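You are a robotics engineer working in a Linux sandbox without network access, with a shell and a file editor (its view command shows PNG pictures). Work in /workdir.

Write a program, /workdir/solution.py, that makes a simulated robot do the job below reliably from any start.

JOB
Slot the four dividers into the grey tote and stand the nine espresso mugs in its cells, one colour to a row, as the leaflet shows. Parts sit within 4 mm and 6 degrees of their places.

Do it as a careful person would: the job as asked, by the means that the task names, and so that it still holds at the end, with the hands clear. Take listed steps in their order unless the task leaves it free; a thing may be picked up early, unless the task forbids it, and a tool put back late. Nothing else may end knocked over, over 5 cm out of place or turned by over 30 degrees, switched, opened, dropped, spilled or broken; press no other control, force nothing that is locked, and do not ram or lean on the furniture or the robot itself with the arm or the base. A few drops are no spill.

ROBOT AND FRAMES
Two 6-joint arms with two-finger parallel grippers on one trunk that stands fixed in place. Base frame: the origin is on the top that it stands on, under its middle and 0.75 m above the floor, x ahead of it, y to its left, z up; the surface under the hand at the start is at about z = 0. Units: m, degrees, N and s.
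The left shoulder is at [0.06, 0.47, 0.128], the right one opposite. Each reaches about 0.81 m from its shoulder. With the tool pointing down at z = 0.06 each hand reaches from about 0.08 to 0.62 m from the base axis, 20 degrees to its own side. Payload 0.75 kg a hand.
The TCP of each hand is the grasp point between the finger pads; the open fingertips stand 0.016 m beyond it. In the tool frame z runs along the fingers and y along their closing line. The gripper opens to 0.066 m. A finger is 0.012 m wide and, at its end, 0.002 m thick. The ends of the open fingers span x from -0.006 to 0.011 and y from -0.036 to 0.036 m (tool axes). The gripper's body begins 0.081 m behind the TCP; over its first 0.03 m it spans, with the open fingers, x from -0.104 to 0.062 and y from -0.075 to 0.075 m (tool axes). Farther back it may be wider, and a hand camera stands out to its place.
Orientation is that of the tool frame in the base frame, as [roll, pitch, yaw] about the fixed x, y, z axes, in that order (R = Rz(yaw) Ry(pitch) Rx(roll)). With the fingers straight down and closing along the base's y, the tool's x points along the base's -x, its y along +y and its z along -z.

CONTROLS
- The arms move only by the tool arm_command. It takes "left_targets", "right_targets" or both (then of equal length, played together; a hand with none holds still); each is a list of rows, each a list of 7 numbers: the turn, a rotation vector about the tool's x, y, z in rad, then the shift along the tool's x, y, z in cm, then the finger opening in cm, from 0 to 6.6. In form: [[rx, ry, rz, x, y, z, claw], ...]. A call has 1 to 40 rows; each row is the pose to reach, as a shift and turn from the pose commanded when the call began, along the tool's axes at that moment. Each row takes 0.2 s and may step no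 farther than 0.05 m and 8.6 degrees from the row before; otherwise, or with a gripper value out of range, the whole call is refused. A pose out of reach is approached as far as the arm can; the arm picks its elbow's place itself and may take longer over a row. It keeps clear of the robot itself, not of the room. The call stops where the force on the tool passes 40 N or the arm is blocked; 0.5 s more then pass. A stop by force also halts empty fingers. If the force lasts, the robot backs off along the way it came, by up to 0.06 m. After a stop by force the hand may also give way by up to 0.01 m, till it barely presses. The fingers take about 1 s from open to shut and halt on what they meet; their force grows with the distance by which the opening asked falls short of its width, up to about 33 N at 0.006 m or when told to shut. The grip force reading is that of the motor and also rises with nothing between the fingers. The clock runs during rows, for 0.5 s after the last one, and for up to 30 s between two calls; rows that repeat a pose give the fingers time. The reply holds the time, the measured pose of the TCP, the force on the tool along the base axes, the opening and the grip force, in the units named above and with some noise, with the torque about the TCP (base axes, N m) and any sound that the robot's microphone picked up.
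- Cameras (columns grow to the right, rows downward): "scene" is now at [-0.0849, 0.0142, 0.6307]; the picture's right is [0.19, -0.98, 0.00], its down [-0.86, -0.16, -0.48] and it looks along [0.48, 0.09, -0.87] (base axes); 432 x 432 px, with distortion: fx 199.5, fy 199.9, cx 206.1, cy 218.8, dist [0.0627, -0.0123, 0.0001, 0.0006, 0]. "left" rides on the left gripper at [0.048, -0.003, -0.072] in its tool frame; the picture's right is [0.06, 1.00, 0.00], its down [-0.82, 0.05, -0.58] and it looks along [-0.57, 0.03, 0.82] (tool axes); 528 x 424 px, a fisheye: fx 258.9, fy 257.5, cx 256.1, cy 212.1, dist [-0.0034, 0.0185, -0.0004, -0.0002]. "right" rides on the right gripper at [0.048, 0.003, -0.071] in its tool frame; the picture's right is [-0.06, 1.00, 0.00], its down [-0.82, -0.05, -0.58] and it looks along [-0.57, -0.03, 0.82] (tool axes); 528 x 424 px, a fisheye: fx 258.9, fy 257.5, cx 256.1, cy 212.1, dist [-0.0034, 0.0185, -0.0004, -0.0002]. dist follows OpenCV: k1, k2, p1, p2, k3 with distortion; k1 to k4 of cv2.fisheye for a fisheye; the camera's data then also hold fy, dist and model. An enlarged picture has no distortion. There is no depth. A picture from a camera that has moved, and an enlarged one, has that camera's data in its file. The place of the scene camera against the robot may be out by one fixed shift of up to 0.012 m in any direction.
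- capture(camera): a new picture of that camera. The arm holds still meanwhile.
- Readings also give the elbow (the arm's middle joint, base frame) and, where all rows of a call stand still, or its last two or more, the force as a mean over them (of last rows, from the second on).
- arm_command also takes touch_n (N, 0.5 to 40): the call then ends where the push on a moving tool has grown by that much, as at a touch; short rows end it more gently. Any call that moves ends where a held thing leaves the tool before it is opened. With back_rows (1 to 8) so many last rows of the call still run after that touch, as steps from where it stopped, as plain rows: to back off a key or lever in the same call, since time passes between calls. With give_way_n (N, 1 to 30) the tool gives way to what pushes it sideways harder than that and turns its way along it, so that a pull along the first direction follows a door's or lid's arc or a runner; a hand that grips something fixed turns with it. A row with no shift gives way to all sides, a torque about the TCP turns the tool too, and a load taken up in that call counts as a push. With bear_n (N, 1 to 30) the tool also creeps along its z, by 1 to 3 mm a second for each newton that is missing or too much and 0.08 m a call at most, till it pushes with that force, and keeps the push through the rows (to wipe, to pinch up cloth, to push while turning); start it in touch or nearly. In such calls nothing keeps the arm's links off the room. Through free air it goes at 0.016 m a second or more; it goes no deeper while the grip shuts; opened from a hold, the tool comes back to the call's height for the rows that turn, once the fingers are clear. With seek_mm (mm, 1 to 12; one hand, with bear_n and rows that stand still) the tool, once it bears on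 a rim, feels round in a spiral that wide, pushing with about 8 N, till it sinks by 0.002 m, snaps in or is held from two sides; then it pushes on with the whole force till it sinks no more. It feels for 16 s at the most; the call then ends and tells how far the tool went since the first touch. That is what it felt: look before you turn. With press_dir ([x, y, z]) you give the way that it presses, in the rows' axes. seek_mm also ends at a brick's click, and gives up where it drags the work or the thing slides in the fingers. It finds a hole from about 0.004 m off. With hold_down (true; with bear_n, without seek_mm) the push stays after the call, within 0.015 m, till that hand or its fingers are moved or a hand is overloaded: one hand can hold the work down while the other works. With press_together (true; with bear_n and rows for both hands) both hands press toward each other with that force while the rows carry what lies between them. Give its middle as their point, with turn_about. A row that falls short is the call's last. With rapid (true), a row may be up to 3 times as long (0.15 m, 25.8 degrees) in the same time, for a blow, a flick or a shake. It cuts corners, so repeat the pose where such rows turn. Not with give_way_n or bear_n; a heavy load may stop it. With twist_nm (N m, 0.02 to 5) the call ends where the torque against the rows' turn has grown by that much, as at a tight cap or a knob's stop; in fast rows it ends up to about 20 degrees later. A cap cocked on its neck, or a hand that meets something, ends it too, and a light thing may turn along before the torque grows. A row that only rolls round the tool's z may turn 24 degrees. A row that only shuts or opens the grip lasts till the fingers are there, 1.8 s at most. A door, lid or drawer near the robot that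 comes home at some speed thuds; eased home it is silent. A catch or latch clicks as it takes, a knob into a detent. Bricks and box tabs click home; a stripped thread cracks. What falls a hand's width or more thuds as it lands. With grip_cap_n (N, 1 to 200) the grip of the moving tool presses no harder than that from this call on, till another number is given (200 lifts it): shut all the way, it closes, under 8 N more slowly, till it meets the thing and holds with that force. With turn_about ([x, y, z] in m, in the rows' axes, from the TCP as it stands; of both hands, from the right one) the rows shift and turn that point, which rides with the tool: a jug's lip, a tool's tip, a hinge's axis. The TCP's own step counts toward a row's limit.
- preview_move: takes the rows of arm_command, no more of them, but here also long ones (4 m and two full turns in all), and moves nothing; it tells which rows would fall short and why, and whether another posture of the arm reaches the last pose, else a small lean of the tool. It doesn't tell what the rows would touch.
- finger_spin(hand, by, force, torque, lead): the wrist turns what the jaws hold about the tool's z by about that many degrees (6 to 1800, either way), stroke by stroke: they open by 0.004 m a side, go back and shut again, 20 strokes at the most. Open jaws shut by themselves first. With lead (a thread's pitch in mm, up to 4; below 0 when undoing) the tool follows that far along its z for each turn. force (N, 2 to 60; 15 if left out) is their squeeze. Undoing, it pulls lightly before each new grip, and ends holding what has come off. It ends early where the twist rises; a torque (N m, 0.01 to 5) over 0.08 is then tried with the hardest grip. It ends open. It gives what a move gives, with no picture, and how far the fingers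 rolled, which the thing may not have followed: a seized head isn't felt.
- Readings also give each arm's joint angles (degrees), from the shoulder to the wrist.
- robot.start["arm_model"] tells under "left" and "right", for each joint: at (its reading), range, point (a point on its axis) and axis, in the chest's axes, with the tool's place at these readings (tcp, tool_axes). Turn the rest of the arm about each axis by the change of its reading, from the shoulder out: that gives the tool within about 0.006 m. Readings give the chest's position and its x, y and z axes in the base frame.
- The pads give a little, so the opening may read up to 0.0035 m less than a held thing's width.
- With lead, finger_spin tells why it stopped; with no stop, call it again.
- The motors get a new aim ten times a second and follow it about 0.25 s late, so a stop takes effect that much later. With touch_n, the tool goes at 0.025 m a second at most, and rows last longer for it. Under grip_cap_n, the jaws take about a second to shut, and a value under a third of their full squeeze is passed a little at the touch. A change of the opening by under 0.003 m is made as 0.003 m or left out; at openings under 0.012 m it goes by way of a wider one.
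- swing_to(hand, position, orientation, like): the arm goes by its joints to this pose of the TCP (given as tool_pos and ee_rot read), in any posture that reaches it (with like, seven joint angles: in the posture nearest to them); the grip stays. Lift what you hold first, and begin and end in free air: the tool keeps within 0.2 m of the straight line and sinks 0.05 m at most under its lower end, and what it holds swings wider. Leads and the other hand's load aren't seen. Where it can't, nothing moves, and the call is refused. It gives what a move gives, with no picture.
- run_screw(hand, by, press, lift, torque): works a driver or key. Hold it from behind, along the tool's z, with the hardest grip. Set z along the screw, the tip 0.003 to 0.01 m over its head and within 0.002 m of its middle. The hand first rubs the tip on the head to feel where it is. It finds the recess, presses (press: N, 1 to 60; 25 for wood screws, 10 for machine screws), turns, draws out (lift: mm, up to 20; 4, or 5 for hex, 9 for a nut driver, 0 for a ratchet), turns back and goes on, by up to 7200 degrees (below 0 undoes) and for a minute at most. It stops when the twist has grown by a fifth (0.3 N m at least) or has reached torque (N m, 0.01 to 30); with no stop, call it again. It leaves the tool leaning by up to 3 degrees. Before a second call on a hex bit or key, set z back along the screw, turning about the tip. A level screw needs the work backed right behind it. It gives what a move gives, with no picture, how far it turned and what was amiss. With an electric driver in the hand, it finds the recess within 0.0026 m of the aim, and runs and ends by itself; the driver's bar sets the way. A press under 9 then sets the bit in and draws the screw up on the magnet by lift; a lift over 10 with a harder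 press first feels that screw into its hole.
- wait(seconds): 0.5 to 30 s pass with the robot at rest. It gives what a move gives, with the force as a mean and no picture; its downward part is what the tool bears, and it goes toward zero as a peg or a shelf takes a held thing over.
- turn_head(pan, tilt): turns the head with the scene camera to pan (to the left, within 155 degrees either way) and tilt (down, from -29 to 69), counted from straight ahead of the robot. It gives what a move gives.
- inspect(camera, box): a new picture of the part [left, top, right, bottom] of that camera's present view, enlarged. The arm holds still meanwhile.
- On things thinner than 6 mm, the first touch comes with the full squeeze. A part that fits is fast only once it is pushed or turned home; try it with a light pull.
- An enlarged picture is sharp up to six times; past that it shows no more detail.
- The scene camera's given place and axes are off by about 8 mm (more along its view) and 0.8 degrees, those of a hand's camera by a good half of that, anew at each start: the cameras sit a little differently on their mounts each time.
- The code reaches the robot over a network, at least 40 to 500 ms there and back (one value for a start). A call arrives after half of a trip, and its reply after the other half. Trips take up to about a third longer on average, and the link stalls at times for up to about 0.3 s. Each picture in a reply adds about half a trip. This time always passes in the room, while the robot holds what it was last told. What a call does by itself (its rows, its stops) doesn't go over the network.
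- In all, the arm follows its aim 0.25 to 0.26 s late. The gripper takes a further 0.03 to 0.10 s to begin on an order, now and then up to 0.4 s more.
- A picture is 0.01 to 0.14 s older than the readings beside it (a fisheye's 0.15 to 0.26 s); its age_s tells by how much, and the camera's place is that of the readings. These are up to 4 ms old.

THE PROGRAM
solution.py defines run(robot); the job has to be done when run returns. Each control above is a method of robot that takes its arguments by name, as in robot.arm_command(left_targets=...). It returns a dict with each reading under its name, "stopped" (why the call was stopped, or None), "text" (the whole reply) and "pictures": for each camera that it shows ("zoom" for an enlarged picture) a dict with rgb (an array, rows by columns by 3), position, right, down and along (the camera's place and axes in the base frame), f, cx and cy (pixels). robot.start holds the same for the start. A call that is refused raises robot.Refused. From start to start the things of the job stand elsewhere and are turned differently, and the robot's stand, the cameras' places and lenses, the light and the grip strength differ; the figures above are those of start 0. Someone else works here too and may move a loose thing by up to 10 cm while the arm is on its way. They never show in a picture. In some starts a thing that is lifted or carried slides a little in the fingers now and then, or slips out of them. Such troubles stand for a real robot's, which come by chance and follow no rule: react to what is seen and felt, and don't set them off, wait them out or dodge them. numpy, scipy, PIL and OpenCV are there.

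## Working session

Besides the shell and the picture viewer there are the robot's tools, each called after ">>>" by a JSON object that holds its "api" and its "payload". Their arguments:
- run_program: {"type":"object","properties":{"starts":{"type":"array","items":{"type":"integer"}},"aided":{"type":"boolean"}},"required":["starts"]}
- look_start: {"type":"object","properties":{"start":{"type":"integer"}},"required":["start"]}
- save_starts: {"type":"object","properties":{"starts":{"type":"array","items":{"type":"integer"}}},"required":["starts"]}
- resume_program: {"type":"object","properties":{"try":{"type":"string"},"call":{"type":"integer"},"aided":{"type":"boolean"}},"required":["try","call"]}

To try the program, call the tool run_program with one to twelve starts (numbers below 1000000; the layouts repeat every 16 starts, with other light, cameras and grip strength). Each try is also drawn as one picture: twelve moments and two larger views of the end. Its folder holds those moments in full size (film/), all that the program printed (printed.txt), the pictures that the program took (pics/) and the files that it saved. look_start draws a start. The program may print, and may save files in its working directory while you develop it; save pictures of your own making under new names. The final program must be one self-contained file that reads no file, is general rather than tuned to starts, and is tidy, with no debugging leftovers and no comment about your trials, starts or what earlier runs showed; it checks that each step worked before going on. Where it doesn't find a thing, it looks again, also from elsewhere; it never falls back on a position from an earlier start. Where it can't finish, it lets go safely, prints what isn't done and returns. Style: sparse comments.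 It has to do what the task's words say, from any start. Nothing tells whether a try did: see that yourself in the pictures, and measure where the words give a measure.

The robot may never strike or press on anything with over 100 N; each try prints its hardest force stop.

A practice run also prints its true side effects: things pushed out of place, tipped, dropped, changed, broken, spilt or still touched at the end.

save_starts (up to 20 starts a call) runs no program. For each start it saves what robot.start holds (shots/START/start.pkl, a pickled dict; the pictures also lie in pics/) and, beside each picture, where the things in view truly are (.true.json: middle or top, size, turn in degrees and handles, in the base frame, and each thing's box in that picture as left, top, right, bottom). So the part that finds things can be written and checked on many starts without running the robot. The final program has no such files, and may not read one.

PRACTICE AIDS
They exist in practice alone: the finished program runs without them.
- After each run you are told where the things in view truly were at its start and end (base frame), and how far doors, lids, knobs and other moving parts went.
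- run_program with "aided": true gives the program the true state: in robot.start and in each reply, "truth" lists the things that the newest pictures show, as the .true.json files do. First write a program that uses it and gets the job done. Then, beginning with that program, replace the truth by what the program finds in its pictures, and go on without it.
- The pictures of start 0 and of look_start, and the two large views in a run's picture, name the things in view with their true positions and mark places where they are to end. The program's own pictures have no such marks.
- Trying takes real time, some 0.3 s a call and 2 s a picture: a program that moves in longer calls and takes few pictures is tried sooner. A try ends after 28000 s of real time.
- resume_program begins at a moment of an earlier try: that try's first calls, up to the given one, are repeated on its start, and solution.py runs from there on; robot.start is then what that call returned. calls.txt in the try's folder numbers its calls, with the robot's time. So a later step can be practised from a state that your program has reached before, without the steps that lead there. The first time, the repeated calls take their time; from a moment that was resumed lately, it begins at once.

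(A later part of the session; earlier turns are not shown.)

View /workdir/tmp/a.png

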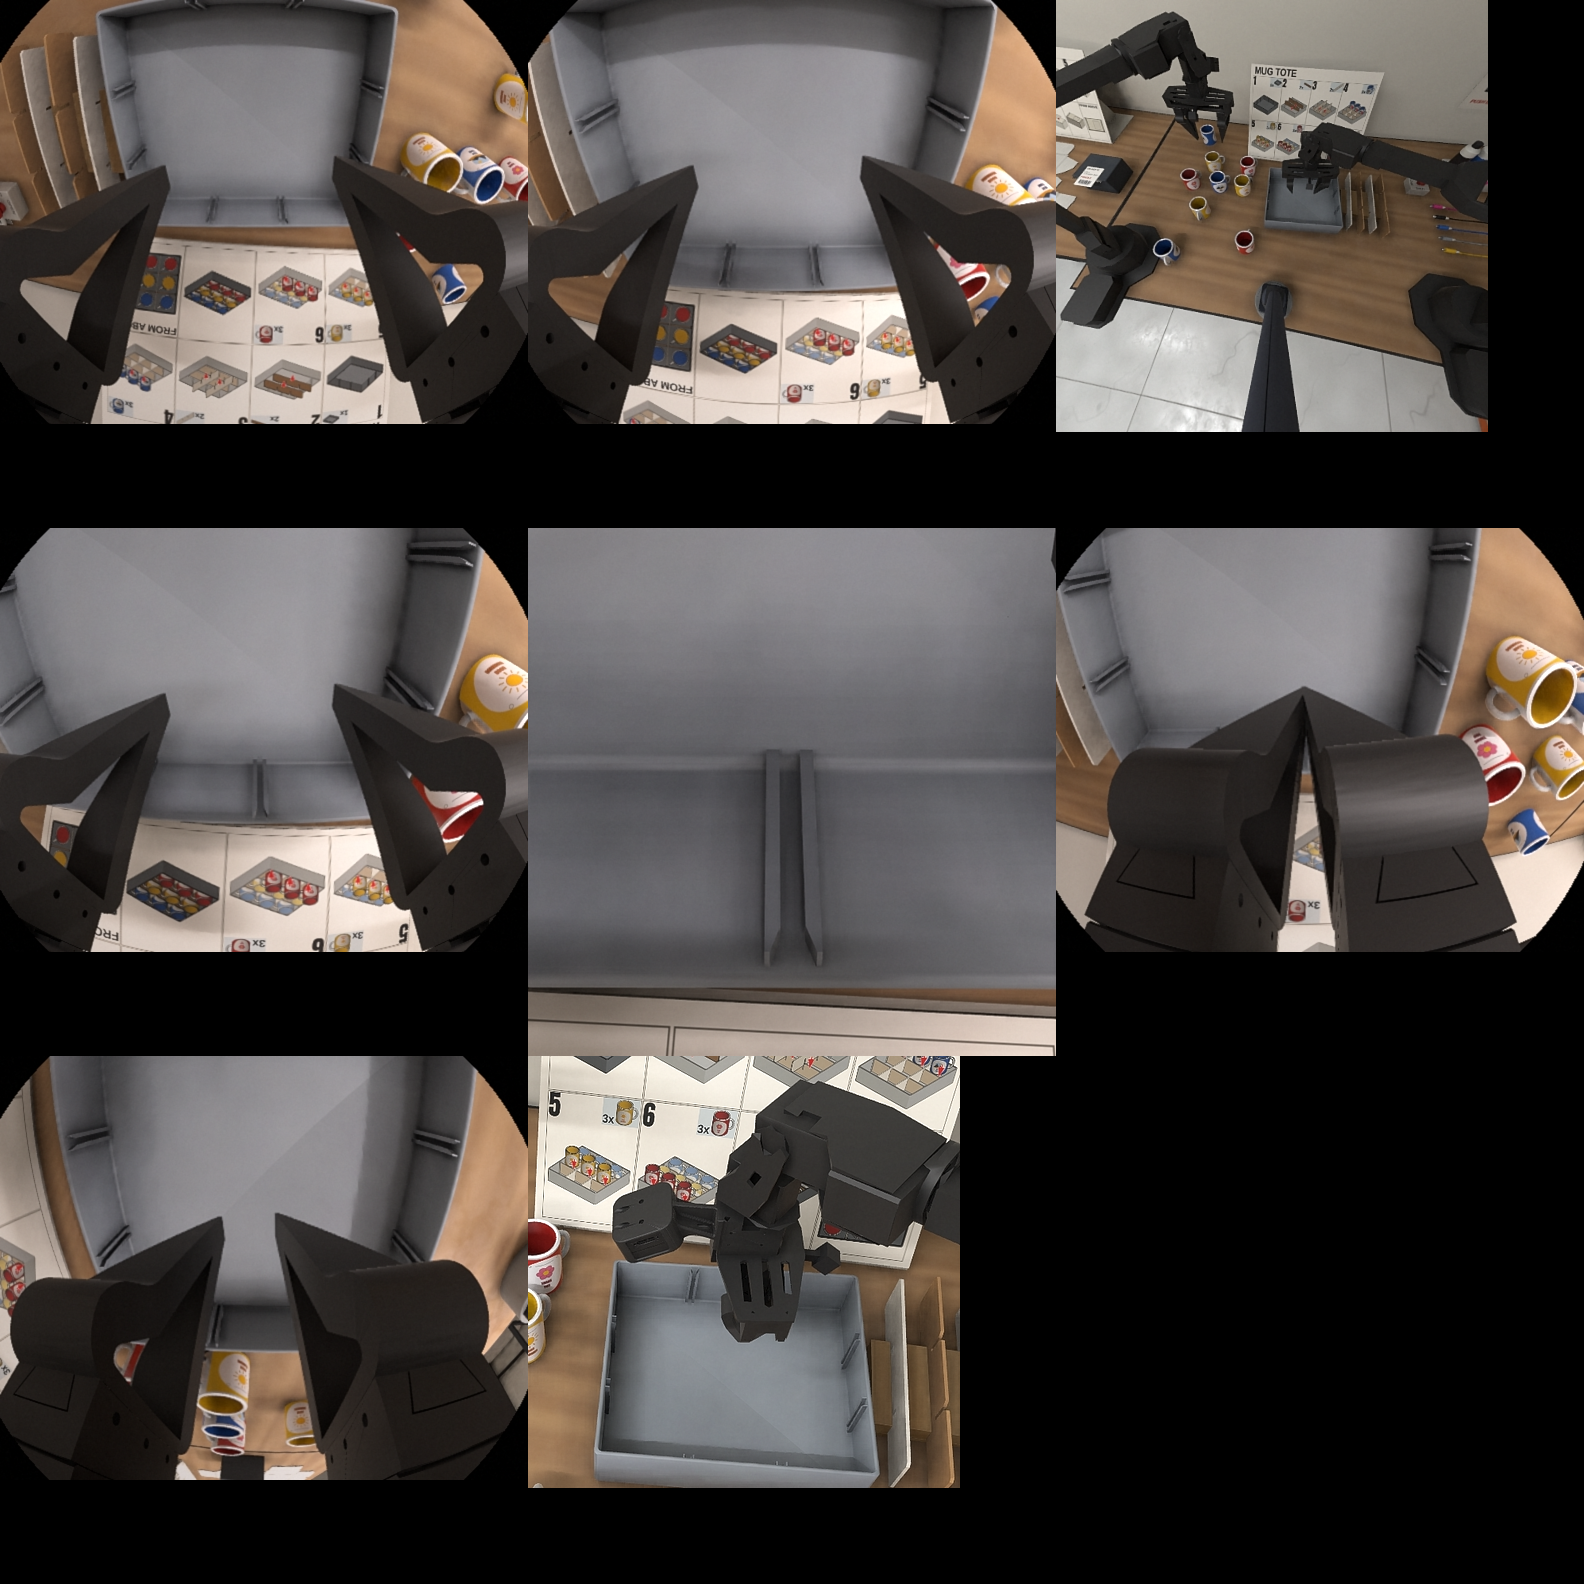

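```bash
cd /workdir; df -h . | tail -1; mkdir -p dev; cat > dev/logwrap.py <<'E'

class _Log:
    def __init__(self, robot):
        import pickle
        self._r, self._pk = robot, pickle
        self.start, self.Refused = robot.start, robot.Refused
        self._f = open('log.pkl', 'wb')
        self._put('start', {}, robot.start)

    def _put(self, name, kw, r):
        r = dict(r)
        r['pictures'] = {c: {k: v for k, v in p.items() if k != 'rgb'} for c, p in (r.get('pictures') or {}).items()}
        self._pk.dump((name, kw, r), self._f)
        self._f.flush()

    def note(self, name, **kw):
        self._put('note', dict(kw, name=name), {})

    def __getattr__(self, name):
        def call(**kw):
            try:
                r = getattr(self._r, name)(**kw)
            except self.Refused as e:
                self._put('refused', dict(kw, name=name, why=str(e)), {})
                raise
            self._put(name, kw, r)
            return r
        return call


_run = run


def run(robot):
    _run(_Log(robot))
E
cat > dev/kin0.py <<'E'
import numpy as np, cv2
from scipy.spatial.transform import Rotation as Ro
np.set_printoptions(precision=4,suppress=True,linewidth=200)
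def rot(v): return cv2.Rodrigues(np.asarray(v,float))[0]
def rvec(R): return Ro.from_matrix(R).as_rotvec()
def pose(p=(0,0,0),R=np.eye(3)):
    T=np.eye(4);T[:3,:3]=R;T[:3,3]=p;return T
def down(yaw): return Ro.from_euler('xyz',[180,0,180+yaw],degrees=True).as_matrix()
J6=[0,1,3,4,5,6]
class Kin:
    def __init__(s,start,side):
        m=start['arm_model'][side];c=np.array([0,0,round(start['chest position'][2],3)])
        s.at=np.radians(m['at'])[J6];s.pt=np.array(m['point'])[J6]+c;s.ax=np.array(m['axis'])[J6];s.ax/=np.linalg.norm(s.ax,axis=1)[:,None]
        s.lim=np.radians(m['range'])[J6]
        s.T0=pose(m['tcp']+c,Ro.from_matrix(np.array(m['tool_axes']).T).as_matrix())
    def fk(s,q,jac=False):
        T=np.eye(4);A=[];P=[]
        for i in range(6):
            A.append(T[:3,:3]@s.ax[i]);P.append(T[:3,:3]@s.pt[i]+T[:3,3])
            R=rot(s.ax[i]*(q[i]-s.at[i]));T=T@pose(s.pt[i]-R@s.pt[i],R)
        T=T@s.T0
        if not jac: return T
        A=np.array(A);return T,np.vstack([np.cross(A,T[:3,3]-np.array(P)).T,A.T])
    def ik(s,T,q):
        q=np.array(q,float)
        for _ in range(60):
            U,J=s.fk(q,True);e=np.r_[T[:3,3]-U[:3,3],rvec(T[:3,:3]@U[:3,:3].T)]
            if abs(e).max()<1e-6:break
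            d=np.linalg.solve(J.T@J+1e-6*np.eye(6),J.T@e);q+=d*min(1,.3/abs(d).max())
        return q
def reading(r,side): return pose(r[side+'_tool_pos'],Ro.from_euler('xyz',r[side+'_ee_rot'],degrees=True).as_matrix())
E
cat > dev/exp2.py <<'E'
class Arm:
    def __init__(s,robot,side):
        s.robot=robot;s.side=side;s.k=Kin(robot.start,side);s.read(robot.start);s.C=s.T.copy();s.g=6.6
    def read(s,r):
        s.r=r;s.T=reading(r,s.side);s.q=s.k.ik(s.T,np.radians(r[s.side+'_joint angles'])[J6])
    def note(s,tag):
        qc=s.k.ik(s.C,s.q)
        s.robot.note('move',side=s.side,qc=qc,q=s.q,tag=tag,F=s.r[s.side+'_contact_force'],M=s.r[s.side+'_ft_torque'])
        print(tag,s.side,s.r['clock'],'dq',np.degrees(s.q-qc).round(2),'mm',((s.T-s.C)[:3,3]*1e3).round(1),s.r['stopped'])
    def swing(s,T):
        r=s.robot.swing_to(hand=s.side,position=T[:3,3].tolist(),orientation=Ro.from_matrix(T[:3,:3]).as_euler('xyz',degrees=True).tolist(),like=s.r[s.side+'_joint angles'])
        s.C=T.copy();s.read(r);s.note('swing');return r
    def go(s,T,g=None,hold=0,step=.04,tag='go',**kw):
        g=s.g if g is None else g
        D=np.linalg.inv(s.C)@T;d=D[:3,3];w=rvec(D[:3,:3])
        n=int(max(1,np.ceil(np.linalg.norm(d)/step),np.ceil(np.degrees(np.linalg.norm(w))/8)))
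        rows=[[*(w*k/n),*(d*100*k/n),g] for k in range(1,n+1)]
        rows+=[rows[-1]]*hold
        r=s.robot.arm_command(**{s.side+'_targets':[[float(x) for x in q] for q in rows]},**kw)
        s.C=T.copy();s.g=g;s.read(r);s.note(tag)
        return r
def run(robot):
    import os
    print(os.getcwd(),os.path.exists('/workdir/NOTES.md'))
    rng=np.random.default_rng(int(robot.start['head pan, tilt'][1]*10))
    L=Arm(robot,'left');A=Arm(robot,'right')
    tr={t['name']:t for t in robot.start['truth']} if isinstance(robot.start['truth'],list) else None
    print(str(robot.start['truth'])[:300])
    c=np.array(tr['grey tote']['centre']);c[2]=0
    park={'left':pose([.3,.55,.28],down(0)),'right':pose([.3,-.55,.28],down(0))}
    for a in (L,A):
        a.go(pose(a.C[:3,3]*[1,1,0]+[0,0,.28],a.C[:3,:3]))
        print(a.swing(park[a.side])['text'])
    sc=robot.capture(camera='scene')['pictures']['scene']
    def zoom(p,h):
        v=np.array([sc[k] for k in ('right','down','along')])@(p-sc['position']);u=v[:2]/v[2]*sc['f']+[sc['cx'],sc['cy']];h=h/v[2]*sc['f']
        robot.inspect(camera='scene',box=[int(x) for x in (*(u-h),*(u+h))])
    zoom(c+[0,0,.03],.18);zoom(c+[0,-.21,.03],.16);zoom(c+[.19,-.15,.06],.1)
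    for a,sg in ((A,-1),(L,1)):
        yaw=0
        for i in range(14):
            p=c+[rng.uniform(-.1,0),sg*rng.uniform(.02,.12)+.02,rng.uniform(.11,.2)]
            yaw=rng.uniform(-40,110)*-sg
            a.go(pose(p,rot(rng.normal(size=3)*.05)@down(yaw)),g=6.6 if i<10 else 0.,hold=1)
            robot.capture(camera=a.side)
        a.go(pose(c+[-.05,sg*.08,.15],down(0)),g=6.6)
        q0=a.k.ik(a.C,a.q)
        for j in range(6):
            for d in (1.5,2,1,-1.5,-2,0):
                q=q0.copy();q[j]+=np.radians(d);a.go(a.k.fk(q),tag=f'j{j} {d}')
                if d in (1,-1.5,2) and a is A: robot.capture(camera=a.side)
        a.go(park[a.side])
E
cat dev/kin0.py dev/exp2.py dev/logwrap.py > solution.py
```

```text
/dev/vda        252G  1.4G   80G   2% /
```

>>> {"api": "run_program", "payload": {"starts": [0,5], "aided": true}}

```text
start 0: the program ran to its end; ended at 179 s after 158 calls; force stops 0; side effects: none; picture: runs/005_start0/film.png
truly, at the start (base frame, m): grey tote middle [0.346, -0.048, 0.028], turned -85.0 degrees; long divider middle [0.37, -0.241, 0.028], turned 0.0 degrees; short divider middle [0.37, -0.205, 0.028], turned 0.0 degrees; long divider middle [0.37, -0.313, 0.028], turned 0.0 degrees; short divider middle [0.37, -0.277, 0.028], turned 0.0 degrees; blue espresso mug middle [0.372, 0.253, 0.03], turned -52.0 degrees; blue espresso mug middle [0.076, 0.335, 0.03], turned -158.0 degrees; blue espresso mug middle [0.613, 0.379, 0.03], turned 33.0 degrees; yellow espresso mug middle [0.239, 0.289, 0.03], turned -169.0 degrees; yellow espresso mug middle [0.465, 0.3, 0.03], turned -53.0 degrees; yellow espresso mug middle [0.374, 0.165, 0.03], turned -37.0 degrees; red espresso mug middle [0.465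, 0.164, 0.03], turned -42.0 degrees; red espresso mug middle [0.368, 0.361, 0.03], turned -33.0 degrees; red espresso mug middle [0.158, 0.111, 0.03], turned -6.0 degrees; red ink valve middle [0.477, -0.445, 0.046], turned to 0.0 degrees (shut 0.0, open 90.0); pink hose plug middle [0.406, -0.503, 0.006], turned 179.0 degrees
truly, at the end (base frame, m): grey tote middle [0.335, -0.004, 0.028], turned -85.0 degrees; long divider middle [0.37, -0.241, 0.028], turned 0.0 degrees; short divider middle [0.37, -0.205, 0.028], turned 0.0 degrees; long divider middle [0.37, -0.313, 0.028], turned 0.0 degrees; short divider middle [0.37, -0.277, 0.028], turned 0.0 degrees; blue espresso mug middle [0.372, 0.253, 0.03], turned -52.0 degrees; blue espresso mug middle [0.076, 0.335, 0.03], turned -158.0 degrees; blue espresso mug middle [0.613, 0.379, 0.03], turned 33.0 degrees; yellow espresso mug middle [0.239, 0.289, 0.03], turned -169.0 degrees; yellow espresso mug middle [0.465, 0.3, 0.03], turned -53.0 degrees; yellow espresso mug middle [0.374, 0.165, 0.03], turned -37.0 degrees; red espresso mug middle [0.465, 0.164, 0.03], turned -42.0 degrees; red espresso mug middle [0.368, 0.361, 0.03], turned -33.0 degrees; red espresso mug middle [0.158, 0.111, 0.03], turned -6.0 degrees; address label middle [0.278, 0.675, 0.075], turned -90.0 degrees; label feeder middle [0.321, 0.675, 0.038], turned -90.0 degrees
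truly, parts that move: red ink valve turns from 0 (shut) to 90 (open) degrees: 0 at the start, 0 to 0 on the way, 0 at the end
1 2 left 146.8 dq [-0.02  0.45  0.13  0.05  0.05 -0.05] mm [-0.3  0.6 -4.6] None
j1 1 left 147.8 dq [-0.05  1.58  0.3   0.04  0.21 -0.09] mm [ -0.5   1.7 -15.2] None
j1 -1.5 left 148.7 dq [-0.05  2.05  0.31 -0.04  0.25 -0.15] mm [ -0.    1.2 -19.4] None
j1 -2 left 149.7 dq [-0.07  1.91  0.27 -0.06  0.14 -0.17] mm [  0.5   0.8 -18. ] None
j1 0 left 150.7 dq [-0.08  0.13  0.43 -0.06 -0.03 -0.18] mm [ 0.1  1.7 -3.4] None
j2 1.5 left 151.7 dq [-0.05  0.18  0.68  0.02 -0.3  -0.17] mm [-0.4  1.5 -5. ] None
j2 2 left 152.8 dq [-0.08  0.57  0.08  0.09  0.12 -0.11] mm [-0.   0.7 -5.3] None
j2 1 left 153.7 dq [-0.02  0.55  0.97  0.01 -0.02 -0.15] mm [-1.5  3.2 -9.7] None
j2 -1.5 left 154.7 dq [-0.03  0.62  0.98  0.04  0.03 -0.14] mm [ -1.5   3.1 -10.6] None
j2 -2 left 155.7 dq [-0.06  0.59  1.02  0.1  -0.01 -0.17] mm [ -1.4   3.  -10.6] None
j2 0 left 156.7 dq [-0.07  0.6   0.12  0.07  0.   -0.17] mm [ 0.2  0.4 -5.8] None
j3 1.5 left 157.8 dq [-0.04  0.59  0.71 -0.23 -0.28 -0.11] mm [ 0.3  1.9 -8.9] None
j3 2 left 158.8 dq [-0.03  0.64  0.65 -0.02 -0.11 -0.13] mm [-0.6  1.8 -8.9] None
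j3 1 left 159.8 dq [-0.05  0.58  0.73  0.44 -0.2  -0.13] mm [-1.8  1.2 -8.8] None
j3 -1.5 left 160.8 dq [-0.05  0.69  0.54  0.38 -0.02 -0.19] mm [-1.6  1.1 -8.9] None
j3 -2 left 161.8 dq [-0.06  0.59  0.72  0.35 -0.16 -0.16] mm [-1.5  1.4 -8.9] None
j3 0 left 162.8 dq [-0.02  0.58  0.78 -0.4  -0.21 -0.1 ] mm [ 0.4  2.5 -9.1] None
j4 1.5 left 163.7 dq [-0.05  0.62  0.72  0.01 -0.56 -0.17] mm [ 0.1  0.7 -9.1] None
j4 2 left 164.7 dq [-0.03  0.66  0.63  0.04 -0.43 -0.16] mm [-0.2  0.7 -8.9] None
j4 1 left 165.9 dq [-0.07  0.69  0.28  0.01  0.31 -0.18] mm [-0.4  1.9 -7.3] None
j4 -1.5 left 166.9 dq [-0.02  0.76  0.4  -0.03 -0.02 -0.12] mm [-0.3  1.2 -8.8] None
j4 -2 left 167.9 dq [-0.06  0.76  0.43  0.06  0.28 -0.17] mm [-0.8  2.2 -8.9] None
j4 0 left 168.9 dq [-0.02  0.68  0.55 -0.03 -0.34 -0.12] mm [-0.1  0.7 -8.8] None
j5 1.5 left 169.9 dq [-0.03  0.73  0.48 -0.05 -0.22 -0.13] mm [ 0.   0.9 -8.8] None
j5 2 left 170.9 dq [-0.01  0.73  0.49  0.04 -0.19 -0.42] mm [-0.5  0.8 -8.9] None
j5 1 left 171.9 dq [-0.03  0.73  0.49  0.04 -0.19  0.36] mm [-0.3  0.9 -8.9] None
j5 -1.5 left 172.9 dq [ 0.01  0.75  0.47 -0.14 -0.14  0.61] mm [-0.1  1.1 -8.9] None
j5 -2 left 173.9 dq [-0.01  0.77  0.44  0.01 -0.05  0.09] mm [-0.6  1.1 -9. ] None
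j5 0 left 174.9 dq [ 0.    0.74  0.49 -0.03 -0.12  0.1 ] mm [-0.5  1.1 -9. ] None
go left 178.5 dq [-0.09 -0.14  1.26 -0.22 -0.46  0.18] mm [-2.4  0.4 -5.9] None

start 5: the program ran to its end; ended at 140 s after 158 calls; force stops 0; side effects: none; picture: runs/005_start5/film.png
truly, at the start (base frame, m): grey tote middle [0.379, -0.038, 0.028], turned 11.0 degrees; long divider middle [0.37, -0.241, 0.028], turned 0.0 degrees; short divider middle [0.37, -0.205, 0.028], turned 0.0 degrees; long divider middle [0.37, -0.313, 0.028], turned 0.0 degrees; short divider middle [0.37, -0.277, 0.028], turned 0.0 degrees; blue espresso mug middle [0.13, 0.269, 0.03], turned 138.0 degrees; blue espresso mug middle [0.1, 0.084, 0.03], turned 137.0 degrees; blue espresso mug middle [0.551, 0.436, 0.03], turned -43.0 degrees; yellow espresso mug middle [0.253, 0.453, 0.03], turned 105.0 degrees; yellow espresso mug middle [0.549, 0.286, 0.03], turned 13.0 degrees; yellow espresso mug middle [0.322, 0.174, 0.03], turned -44.0 degrees; red espresso mug middle [0.436, 0.209, 0.03], turned -29.0 degrees; red espresso mug middle [0.432, 0.337, 0.03], turned 16.0 degrees; red espresso mug middle [0.28, 0.337, 0.03], turned 95.0 degrees; tote leaflet middle [0.634, -0.02, 0.133], turned -90.0 degrees; red ink valve middle [0.477, -0.445, 0.046], turned to 0.0 degrees (shut 0.0, open 90.0)
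truly, at the end (base frame, m): grey tote middle [0.379, -0.038, 0.028], turned 11.0 degrees; long divider middle [0.37, -0.241, 0.028], turned 0.0 degrees; short divider middle [0.37, -0.205, 0.028], turned 0.0 degrees; long divider middle [0.37, -0.313, 0.028], turned 0.0 degrees; short divider middle [0.37, -0.277, 0.028], turned 0.0 degrees; blue espresso mug middle [0.13, 0.269, 0.03], turned 138.0 degrees; blue espresso mug middle [0.1, 0.084, 0.03], turned 137.0 degrees; blue espresso mug middle [0.551, 0.436, 0.03], turned -43.0 degrees; yellow espresso mug middle [0.253, 0.453, 0.03], turned 105.0 degrees; yellow espresso mug middle [0.549, 0.286, 0.03], turned 13.0 degrees; yellow espresso mug middle [0.322, 0.174, 0.03], turned -44.0 degrees; red espresso mug middle [0.436, 0.209, 0.03], turned -29.0 degrees; red espresso mug middle [0.432, 0.337, 0.03], turned 16.0 degrees; red espresso mug middle [0.28, 0.337, 0.03], turned 95.0 degrees; address label middle [0.278, 0.675, 0.075], turned -90.0 degrees; label feeder middle [0.321, 0.675, 0.038], turned -90.0 degrees
truly, parts that move: red ink valve turns from 0 (shut) to 90 (open) degrees: 0 at the start, 0 to 0 on the way, 0 at the end
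e
j1 2 left 113.1 dq [ 0.    0.73 -0.15 -0.06  0.33 -0.03] mm [-0.1  0.6 -5.6] None
j1 1 left 113.9 dq [ 0.01  1.76 -0.34 -0.03  0.64 -0.03] mm [ -0.4   0.7 -13.7] None
j1 -1.5 left 114.7 dq [ 0.02  2.66 -0.61 -0.05  0.84  0.01] mm [  0.2  -0.3 -20.2] None
j1 -2 left 115.5 dq [-0.04  2.33 -0.64  0.01  0.66 -0.04] mm [  0.9  -0.8 -17.2] None
j1 0 left 116.3 dq [-0.07  0.37 -0.36  0.04  0.49 -0.08] mm [ 0.3  0.5 -1.4] None
j2 1.5 left 117.2 dq [-0.11  0.46  0.08 -0.06 -0.07 -0.12] mm [ 1.   0.6 -4.4] None
j2 2 left 118.0 dq [-0.1   0.4   0.15 -0.02 -0.08 -0.12] mm [ 0.7  0.7 -4.3] None
j2 1 left 118.8 dq [-0.13  0.56  0.81  0.03  0.01 -0.16] mm [-0.7  3.  -9.1] None
j2 -1.5 left 119.6 dq [-0.11  0.56  1.03  0.05 -0.17 -0.11] mm [ -0.8   2.7 -10.4] None
j2 -2 left 120.4 dq [-0.05  0.56  0.75  0.01  0.11 -0.05] mm [-1.1  2.5 -9. ] None
j2 0 left 121.3 dq [-0.02  0.55  0.29 -0.04 -0.04 -0.13] mm [-0.1  0.8 -6.4] None
j3 1.5 left 122.1 dq [-0.01  0.62  0.22 -0.11  0.14 -0.04] mm [-0.2  1.2 -6.7] None
j3 2 left 122.9 dq [ 0.02  0.59  0.26 -0.26  0.13 -0.12] mm [-0.   1.4 -6.6] None
j3 1 left 123.7 dq [ 0.05  0.62  0.25  0.25  0.16 -0.08] mm [-1.8  0.4 -6.7] None
j3 -1.5 left 124.5 dq [ 0.04  0.56  0.34  0.42  0.07 -0.03] mm [-2.2  0.1 -6.8] None
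j3 -2 left 125.3 dq [-0.01  0.57  0.36  0.19  0.06 -0.15] mm [-1.2  0.8 -6.9] None
j3 0 left 126.1 dq [ 0.05  0.62  0.28 -0.19  0.16 -0.05] mm [-0.5  1.3 -6.9] None
j4 1.5 left 127.0 dq [ 0.02  0.66  0.41 -0.11 -0.52 -0.09] mm [ 0.5 -0.3 -8. ] None
j4 2 left 127.9 dq [ 0.02  0.63  0.49 -0.03 -0.06 -0.11] mm [-0.8  1.1 -7.9] None
j4 1 left 128.7 dq [ 0.05  0.71  0.34  0.12  0.39 -0.08] mm [-1.9  1.5 -7.9] None
j4 -1.5 left 129.5 dq [ 0.02  0.65  0.35  0.14  0.47 -0.09] mm [-2.   1.9 -7.7] None
j4 -2 left 130.3 dq [ 0.03  0.62  0.45 -0.04  0.44 -0.07] mm [-1.7  2.4 -7.9] None
j4 0 left 131.1 dq [ 0.03  0.72  0.31 -0.11  0.09 -0.08] mm [-0.5  1.1 -7.9] None
j5 1.5 left 131.9 dq [ 0.01  0.71  0.3  -0.05  0.24 -0.3 ] mm [-0.8  1.5 -7.8] None
j5 2 left 132.8 dq [ 0.02  0.76  0.19 -0.09  0.38 -0.39] mm [-0.8  1.6 -7.7] None
j5 1 left 133.6 dq [-0.01  0.74  0.37 -0.03 -0.07  0.29] mm [-0.3  0.8 -8.4] None
j5 -1.5 left 134.4 dq [ 0.05  0.68  0.46 -0.07 -0.11  0.55] mm [-0.7  0.8 -8.4] None
j5 -2 left 135.3 dq [ 0.06  0.67  0.48 -0.09 -0.12  0.16] mm [-0.8  0.8 -8.4] None
j5 0 left 136.1 dq [ 0.05  0.65  0.51 -0.06 -0.14 -0.06] mm [-0.8  0.9 -8.4] None
go left 139.5 dq [-0.26  0.01  0.9  -0.1  -0.31  0.02] mm [-1.7  1.  -4.7] None
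```

```bash
cd /workdir; cat > dev/logs.py <<'E'
import pickle,glob,cv2,os,json,numpy as np
def load(run,rgb=True):
    d=run if os.path.isdir(run) else glob.glob(f'/workdir/runs/{run}*')[0]
    out=[];f=open(d+'/log.pkl','rb')
    while True:
        try: out.append(pickle.load(f))
        except (EOFError,pickle.UnpicklingError): break
    pics=sorted(glob.glob(d+'/pics/*.png'),key=lambda p:int(os.path.basename(p).split('_')[0]))
    first=os.path.basename(pics[0]).split('_')[0]
    st=[p for p in pics if os.path.basename(p).startswith(first+'_')];rest=pics[len(st):];k=0
    for name,kw,r in out:
        for c,p in r.get('pictures',{}).items():
            if name=='start': p['file']=[x for x in st if c in os.path.basename(x)][0]
            else: p['file']=rest[k];k+=1
            if rgb: p['rgb']=np.ascontiguousarray(cv2.imread(p['file'])[:,:,::-1])
    return out
def sheet(ims,name,cols=3,size=None):
    if size: ims=[cv2.resize(i,(size,int(size*i.shape[0]/i.shape[1])),interpolation=cv2.INTER_AREA) for i in ims]
    H=max(i.shape[0] for i in ims);W=max(i.shape[1] for i in ims)
    ims=[cv2.copyMakeBorder(np.ascontiguousarray(i),0,H-i.shape[0],0,W-i.shape[1],0) for i in ims]
    while len(ims)%cols: ims.append(ims[0]*0)
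    cv2.imwrite(f'/workdir/tmp/{name}.png',np.vstack([np.hstack(ims[k:k+cols]) for k in range(0,len(ims),cols)])[:,:,::-1])
E
grep -v "^j[0-9]\|^left_\|^right_\|^chest\|^head" runs/005_start0/printed.txt | cut -c1-130 | head -34; cd dev; python3 -c "
from logs import *
L=load('005_start0')
last=None
for n,kw,r in L:
    t=[t['centre'] for t in r.get('truth',[]) if t['name']=='grey tote']
    if t and t!=last: print(n,r.get('clock'),t,r.get('right_tool_pos'),r.get('left_tool_pos'));last=t
"
```

```text
/workdir/runs/005_start0 True
[{'name': 'grey tote', 'centre': [0.346, -0.048, 0.028], 'size': [0.245, 0.227, 0.056], 'yaw': -85.0, 'tilt': 0, 'foot_top_z': [0.
go left 0.9 dq [-0.05 -0.46  0.74  0.09 -0.48 -0.03] mm [-1.1  0.9 -0.8] None
swing left 3.0 dq [ 0.1   0.78  0.17 -0.13  0.07  0.09] mm [ 1.3  0.4 -4.3] None
clock: 3.0
go right 4.0 dq [ 0.01 -0.41  0.83  0.1  -0.62  0.03] mm [-1.1  0.4 -1.9] None
swing right 5.4 dq [0.03 0.76 0.09 0.03 0.01 0.04] mm [ 1.7 -0.3 -3.8] None
clock: 5.4
go right 10.6 dq [-0.18  0.23  1.14  0.14 -0.18 -0.28] mm [-1.9 -4.8 -7.4] None
go right 12.6 dq [ 0.12  1.99 -0.46  0.15  0.87  0.18] mm [ -1.9  -0.4 -13. ] None
go right 15.2 dq [ 0.12  1.49  0.75 -0.22 -0.45  0.36] mm [ -1.2  -1.3 -14.7] None
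go right 17.6 dq [-0.13  0.45  0.62  0.19  0.15 -0.13] mm [-1.1 -3.1 -6.9] None
go right 20.0 dq [ 0.23  1.8  -0.03  0.05 -0.21  0.5 ] mm [ -0.8   2.7 -13.8] None
go right 21.8 dq [ 0.2   0.4  -0.05 -0.32  0.35  0.39] mm [-0.9 -0.7 -2.8] None
go right 24.8 dq [-0.07  1.7   0.62  0.09 -0.22 -0.14] mm [ -0.8  -2.1 -15.5] None
go right 27.4 dq [ 0.08  0.36  0.86 -0.03 -0.13  0.24] mm [-2.  -2.8 -7.3] None
go right 30.0 dq [ 0.16  1.78 -0.09  0.04 -0.24  0.06] mm [  0.6   3.3 -12.1] None
go right 32.0 dq [-0.03  0.24  1.06 -0.27  0.19 -0.23] mm [-1.5 -4.7 -7.5] None
go right 33.9 dq [-0.03  1.85  0.54 -0.03  0.02  0.14] mm [  0.1  -0.4 -17. ] None
go right 35.7 dq [-0.04  0.28  0.95 -0.04 -0.3  -0.29] mm [-0.7 -1.7 -7.2] None
go right 39.1 dq [ 0.12  1.69 -0.25  0.07  0.55 -0.27] mm [ -1.5   0.  -10.6] None
go right 41.7 dq [-0.02  0.49  0.75  0.02  0.04  0.44] mm [-1.1 -2.2 -8. ] None
go right 43.8 dq [ 0.13  1.35  0.38 -0.05 -0.07  0.04] mm [ -1.3  -0.5 -11.7] None
go right 90.6 dq [ 0.34 -0.09  1.24 -0.25 -0.39  0.3 ] mm [-1.9  1.3 -6. ] None
go left 94.4 dq [ 0.14  0.42  0.85 -0.17 -0.38 -0.15] mm [-1.   0.3 -8.2] None
go left 96.4 dq [-0.06  1.98 -0.08  0.03  0.2   0.2 ] mm [  0.3   0.2 -17.1] None
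go left 99.0 dq [ 0.04  1.84 -0.   -0.11  0.18  0.33] mm [  0.6  -1.1 -15. ] None
go left 102.2 dq [-0.12  0.43  0.61  0.09  0.05  0.08] mm [ 0.   1.8 -7.1] None
go left 106.8 dq [-0.09  0.49  0.56  0.12  0.09 -0.42] mm [-1.1  2.5 -7.1] None
go left 111.6 dq [-0.1   0.31  0.74 -0.12 -0.13  0.24] mm [ 0.2  2.6 -6.7] None
go left 113.7 dq [ 0.21  1.5   0.21 -0.08  0.12  0.35] mm [ -1.1  -0.9 -12.9] None
go left 118.1 dq [-0.15  0.45  0.68  0.04 -0.18 -0.17] mm [ 0.6  1.6 -7.4] None
go left 120.3 dq [ 0.07  0.24  1.07 -0.04 -0.18 -0.33] mm [-1.8  2.1 -7.9] None
go left 125.5 dq [-0.07  1.87  0.53  0.11 -0.15  0.14] mm [ -0.5   1.6 -19.4] None
start 0.0 [[0.346, -0.048, 0.028]] [0.3961, -0.4693, 0.2509] [0.3455, 0.2356, 0.2574]
arm_command 10.6 [[0.339, -0.02, 0.028]] [0.2791, -0.0953, 0.1042] [0.301, 0.5501, 0.2753]
capture None [[0.335, -0.004, 0.028]] None None
```

```bash
cd /workdir
cd dev; python3 -c "
from logs import *
import matplotlib
" 2>&1 | tail -1; python3 -c "
from logs import *
np.set_printoptions(precision=2,suppress=True,linewidth=200)
for run in ['005_start0','005_start5']:
  L=load(run)
  for side in ['right','left']:
    N=[kw for n,kw,r in L if n=='note' and kw['side']==side]
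    q=np.degrees([k['q'] for k in N]);qc=np.degrees([k['qc'] for k in N]);tag=np.array([k['tag'] for k in N])
    mv=np.diff(q,axis=0);dq=(q-qc)[1:];go=tag[1:]=='go'
    print(run,side)
    for j in range(6):
        a=dq[go&(mv[:,j]>.5),j];b=dq[go&(mv[:,j]<-.5),j]
        st=[i for i in range(len(mv)) if tag[i+1].startswith('j%d'%j)]
        print('  j',j,'pos %.2f+-%.2f neg %.2f+-%.2f'%(a.mean(),a.std(),b.mean(),b.std()),' steps mv',mv[st,j],'dq',dq[st,j])
L=load('005_start0');M=load('005_start5')
z=lambda L:[r['pictures']['zoom']['rgb'] for n,kw,r in L if n=='inspect']
up=lambda i:cv2.resize(i,(768,768),interpolation=cv2.INTER_CUBIC)
sheet([up(z(L)[2]),up(z(M)[2])],'a',2)
"
```

```text
ModuleNotFoundError: No module named 'matplotlib'
005_start0 right
  j 0 pos -0.08+-0.06 neg 0.15+-0.09  steps mv [ 1.32  0.23 -0.43 -2.75 -0.25  1.5 ] dq [-0.05 -0.32  0.25  0.    0.25 -0.24]
  j 1 pos 0.35+-0.10 neg 1.51+-0.59  steps mv [ 0.59  0.19  0.02 -1.8  -0.51  0.59] dq [ 0.31 -0.    1.02  1.72  1.71  0.3 ]
  j 2 pos 0.23+-0.52 neg 0.90+-0.18  steps mv [ 0.98  0.67 -0.05 -2.64 -0.67  1.11] dq [-0.1   0.07  1.02  0.88  0.71 -0.18]
  j 3 pos -0.12+-0.16 neg 0.07+-0.04  steps mv [ 1.27  0.74 -0.65 -2.58 -0.6   1.56] dq [-0.27 -0.03  0.32  0.24  0.14 -0.3 ]
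  j 4 pos -0.18+-0.19 neg 0.22+-0.36  steps mv [ 1.59  0.35 -0.4  -2.44 -0.61  1.37] dq [-0.08 -0.23  0.37  0.43  0.32 -0.31]
  j 5 pos -0.17+-0.11 neg 0.29+-0.14  steps mv [ 1.44  0.4  -0.26 -2.43 -0.73  1.42] dq [-0.19 -0.29  0.45  0.52  0.29 -0.29]
005_start0 left
  j 0 pos -0.06+-0.10 neg 0.04+-0.10  steps mv [ 1.48  0.38 -0.74 -2.78 -0.24  1.82] dq [ 0.03 -0.09  0.16 -0.12  0.15 -0.03]
  j 1 pos 0.35+-0.12 neg 1.52+-0.65  steps mv [ 0.13  0.64  0.12 -2.03 -0.64  0.23] dq [0.31 0.45 1.58 2.05 1.91 0.13]
  j 2 pos 0.37+-0.42 neg 0.86+-0.16  steps mv [ 1.75 -0.1  -0.12 -2.48 -0.46  1.1 ] dq [0.68 0.08 0.97 0.98 1.02 0.12]
  j 3 pos -0.13+-0.06 neg 0.09+-0.11  steps mv [ 1.2   0.71 -0.54 -2.56 -0.54  1.26] dq [-0.23 -0.02  0.44  0.38  0.35 -0.4 ]
  j 4 pos -0.22+-0.15 neg 0.05+-0.15  steps mv [ 1.15  0.63 -0.26 -2.83 -0.2   1.38] dq [-0.56 -0.43  0.31 -0.02  0.28 -0.34]
  j 5 pos -0.32+-0.10 neg 0.21+-0.09  steps mv [ 1.49  0.21 -0.22 -2.25 -1.02  2.01] dq [-0.13 -0.42  0.36  0.61  0.09  0.1 ]
005_start5 right
  j 0 pos -0.05+-0.22 neg 0.00+-0.22  steps mv [ 1.46  0.08 -0.49 -2.65 -0.43  2.  ] dq [ 0.05 -0.36  0.15 -0.    0.06  0.06]
  j 1 pos 0.24+-0.27 neg 1.59+-0.56  steps mv [-0.04  0.63  0.   -2.18 -0.25  0.29] dq [0.16 0.29 1.29 1.61 1.86 0.15]
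  j 2 pos 0.28+-0.20 neg 0.97+-0.48  steps mv [ 1.6   0.04  0.26 -2.97 -0.4   1.08] dq [ 0.37 -0.09  1.17  0.7   0.81 -0.11]
  j 3 pos -0.06+-0.11 neg 0.12+-0.11  steps mv [ 1.4   0.67 -0.79 -2.31 -0.87  1.88] dq [-0.19 -0.02  0.19  0.37  0.01 -0.11]
  j 4 pos -0.21+-0.31 neg 0.05+-0.38  steps mv [ 1.42 -0.01 -0.1  -2.7  -0.51  1.47] dq [ 0.06 -0.45  0.45  0.26  0.24 -0.29]
  j 5 pos -0.16+-0.10 neg 0.17+-0.22  steps mv [ 1.    0.68 -0.89 -2.41 -0.31  1.34] dq [-0.27 -0.09  0.02  0.11  0.31 -0.35]
005_start5 left
  j 0 pos -0.11+-0.12 neg -0.06+-0.15  steps mv [ 1.75  0.27 -0.84 -2.59 -0.25  1.77] dq [ 0.18 -0.05  0.11  0.02  0.27  0.04]
  j 1 pos 0.22+-0.22 neg 1.63+-0.69  steps mv [ 1.58  0.44  0.03 -1.6  -0.83  0.04] dq [0.8  0.73 1.76 2.66 2.33 0.37]
  j 2 pos 0.40+-0.35 neg 0.87+-0.22  steps mv [ 1.94  0.58 -0.34 -2.29 -0.77  1.54] dq [0.08 0.15 0.81 1.03 0.75 0.29]
  j 3 pos -0.08+-0.04 neg 0.12+-0.08  steps mv [ 1.42  0.36 -0.5  -2.33 -0.72  1.61] dq [-0.11 -0.26  0.25  0.42  0.19 -0.19]
  j 4 pos -0.33+-0.21 neg 0.03+-0.21  steps mv [ 0.82  0.96 -0.55 -2.42 -0.53  1.65] dq [-0.52 -0.06  0.39  0.47  0.44  0.09]
  j 5 pos -0.20+-0.20 neg 0.21+-0.17  steps mv [ 1.28  0.41 -0.32 -2.24 -0.88  1.78] dq [-0.3  -0.39  0.29  0.55  0.16 -0.06]
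```

View /workdir/tmp/a.png

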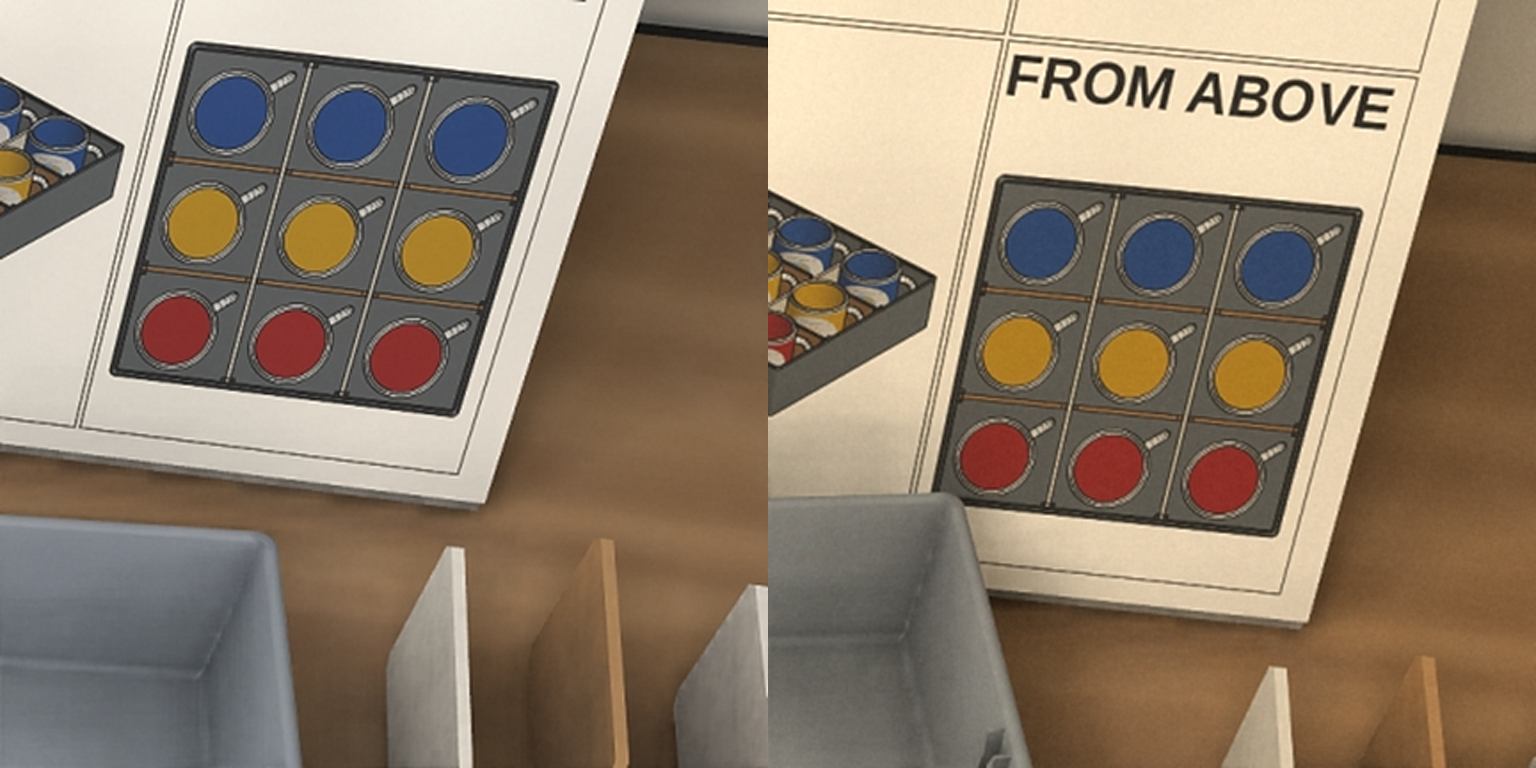

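```bash
cd /workdir/dev; python3 -c "
from logs import *
L=load('005_start0')
im=[r['pictures']['zoom']['rgb'] for n,kw,r in L if n=='inspect'][2]
im=cv2.resize(im,(768,768),interpolation=cv2.INTER_CUBIC)
g=im.astype(float).mean(2)
from scipy.ndimage import map_coordinates as mc
C=np.array([(190,40),(559,81),(460,418),(108,373)],float);lines=[]
for i in range(4):
    a,b=C[i],C[(i+1)%4];t=(b-a)/np.linalg.norm(b-a);n=np.array([t[1],-t[0]]);P=[]
    for s in np.linspace(.1,.9,30):
        o=np.arange(-8,8,.1);p=a+(b-a)*s+o[:,None]*n;v=mc(g,p[:,::-1].T,order=1);k=np.argmax(np.gradient(cv2.GaussianBlur(v[None],(0,0),6)[0]));P.append(p[k])
    vx,vy,x,y=cv2.fitLine(np.float32(P),cv2.DIST_HUBER,0,.01,.01).ravel();lines.append(np.cross([x,y,1],[x+vx,y+vy,1]))
C=np.array([np.cross(lines[i-1],lines[i]) for i in range(4)]);C=C[:,:2]/C[:,2:];print(C)
S=4;m=10
H=cv2.getPerspectiveTransform(np.float32(C),np.float32([(m,m),(m+245,m),(m+245,m+227),(m,m+227)])*S)
R=cv2.warpPerspective(im,H,(265*S,247*S),flags=cv2.INTER_CUBIC)
f=R.astype(float);sat=(f.max(2)-f.min(2))/f.max(2)
n,lab,st,cen=cv2.connectedComponentsWithStats(cv2.morphologyEx((sat>.4).astype('uint8'),cv2.MORPH_OPEN,np.ones((15,15))))
for s,c in zip(st[1:],cen[1:]):
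    x,y=c[0]/S-m-122.5,-(c[1]/S-m-113.5)
    ang=np.radians(np.arange(0,90,.5));rr=np.arange(32,42,.5)
    v=mc(f.mean(2),[c[1]-S*np.outer(np.sin(ang),rr),c[0]+S*np.outer(np.cos(ang),rr)],order=1).mean(1);v[(ang<.4)|(ang>1.1)]=0;w=np.clip(v-(v.max()+np.median(v[v>0]))/2,0,None)
    print('%.1f %.1f  r %.1f  handle %.1f'%(x,y,np.sqrt(s[4]/np.pi)/S,np.degrees((w*ang).sum()/w.sum())))
sheet([R],'a',1)
"
```

```text
[[189.19271669  39.87894551]
 [560.53248048  81.31486899]
 [457.25489722 417.75104781]
 [107.23888019 374.88821012]]
-83.6 70.6  r 23.3  handle 39.4
-3.9 70.6  r 23.2  handle 39.3
75.9 70.6  r 23.2  handle 39.4
75.9 -3.1  r 24.0  handle 39.5
-83.5 -3.1  r 24.0  handle 39.3
-3.8 -3.1  r 24.0  handle 39.3
-83.5 -76.8  r 23.6  handle 39.4
-3.8 -76.7  r 23.6  handle 39.2
75.8 -76.7  r 23.6  handle 39.2
```

View /workdir/tmp/a.png

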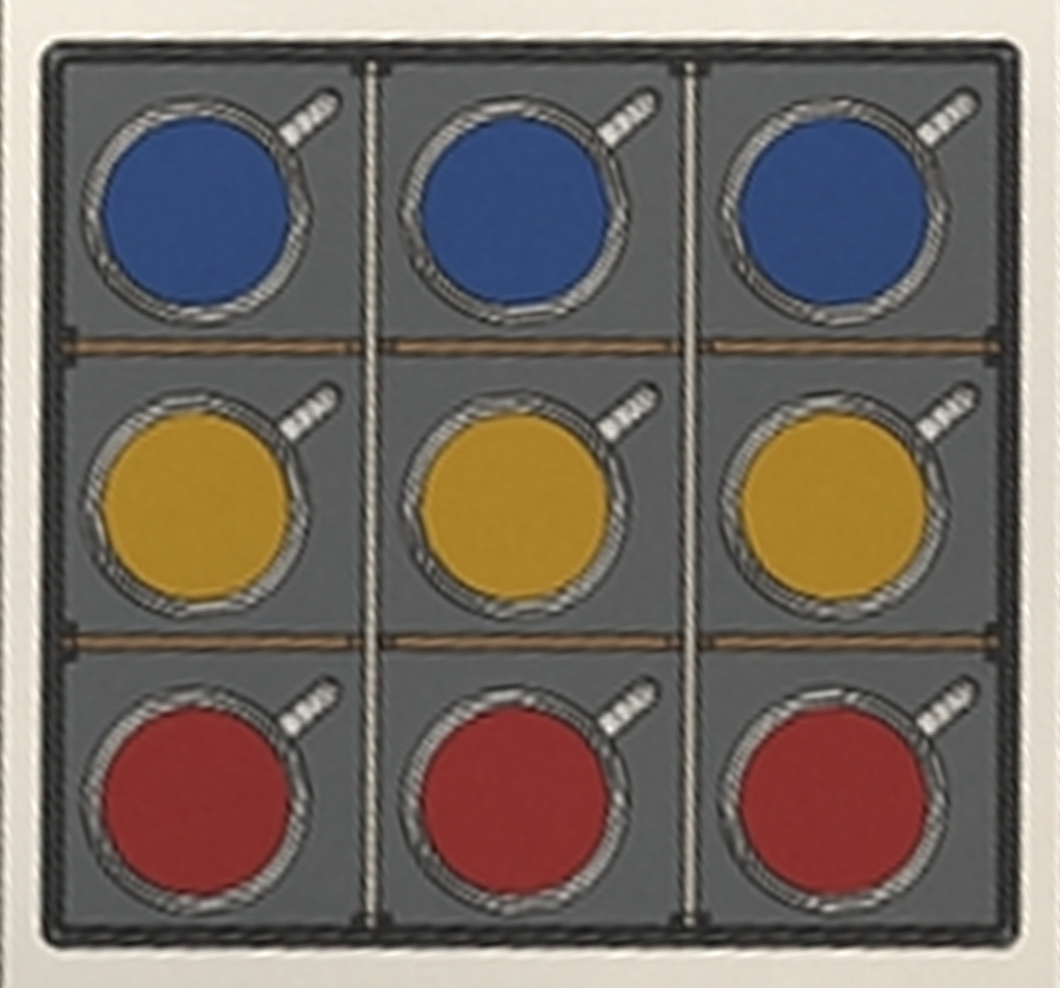

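```bash
cd /workdir
cd dev; python3 -c "
from logs import *
ims=[]
for f in ['046','053','050']:
    i=cv2.imread(f'../runs/004_start0/pics/{f}_right.png')[:,:,::-1]
    i=(255*(i/255.)**.55).astype('uint8')[130:,230:]
    i=cv2.resize(i,None,fx=2,fy=2,interpolation=cv2.INTER_CUBIC).copy()
    for x in range(240,528,20):
        for y in range(140,424,20): cv2.circle(i,((x-230)*2,(y-130)*2),1,(255,0,0),-1)
    for x in range(240,528,40): cv2.putText(i,str(x),((x-230)*2-12,10),0,.4,(0,0,255))
    for y in range(140,424,40): cv2.putText(i,str(y),(0,(y-130)*2+4),0,.4,(0,0,255))
    ims.append(i)
sheet(ims,'a',3)
"
```

```text
(no output)
```

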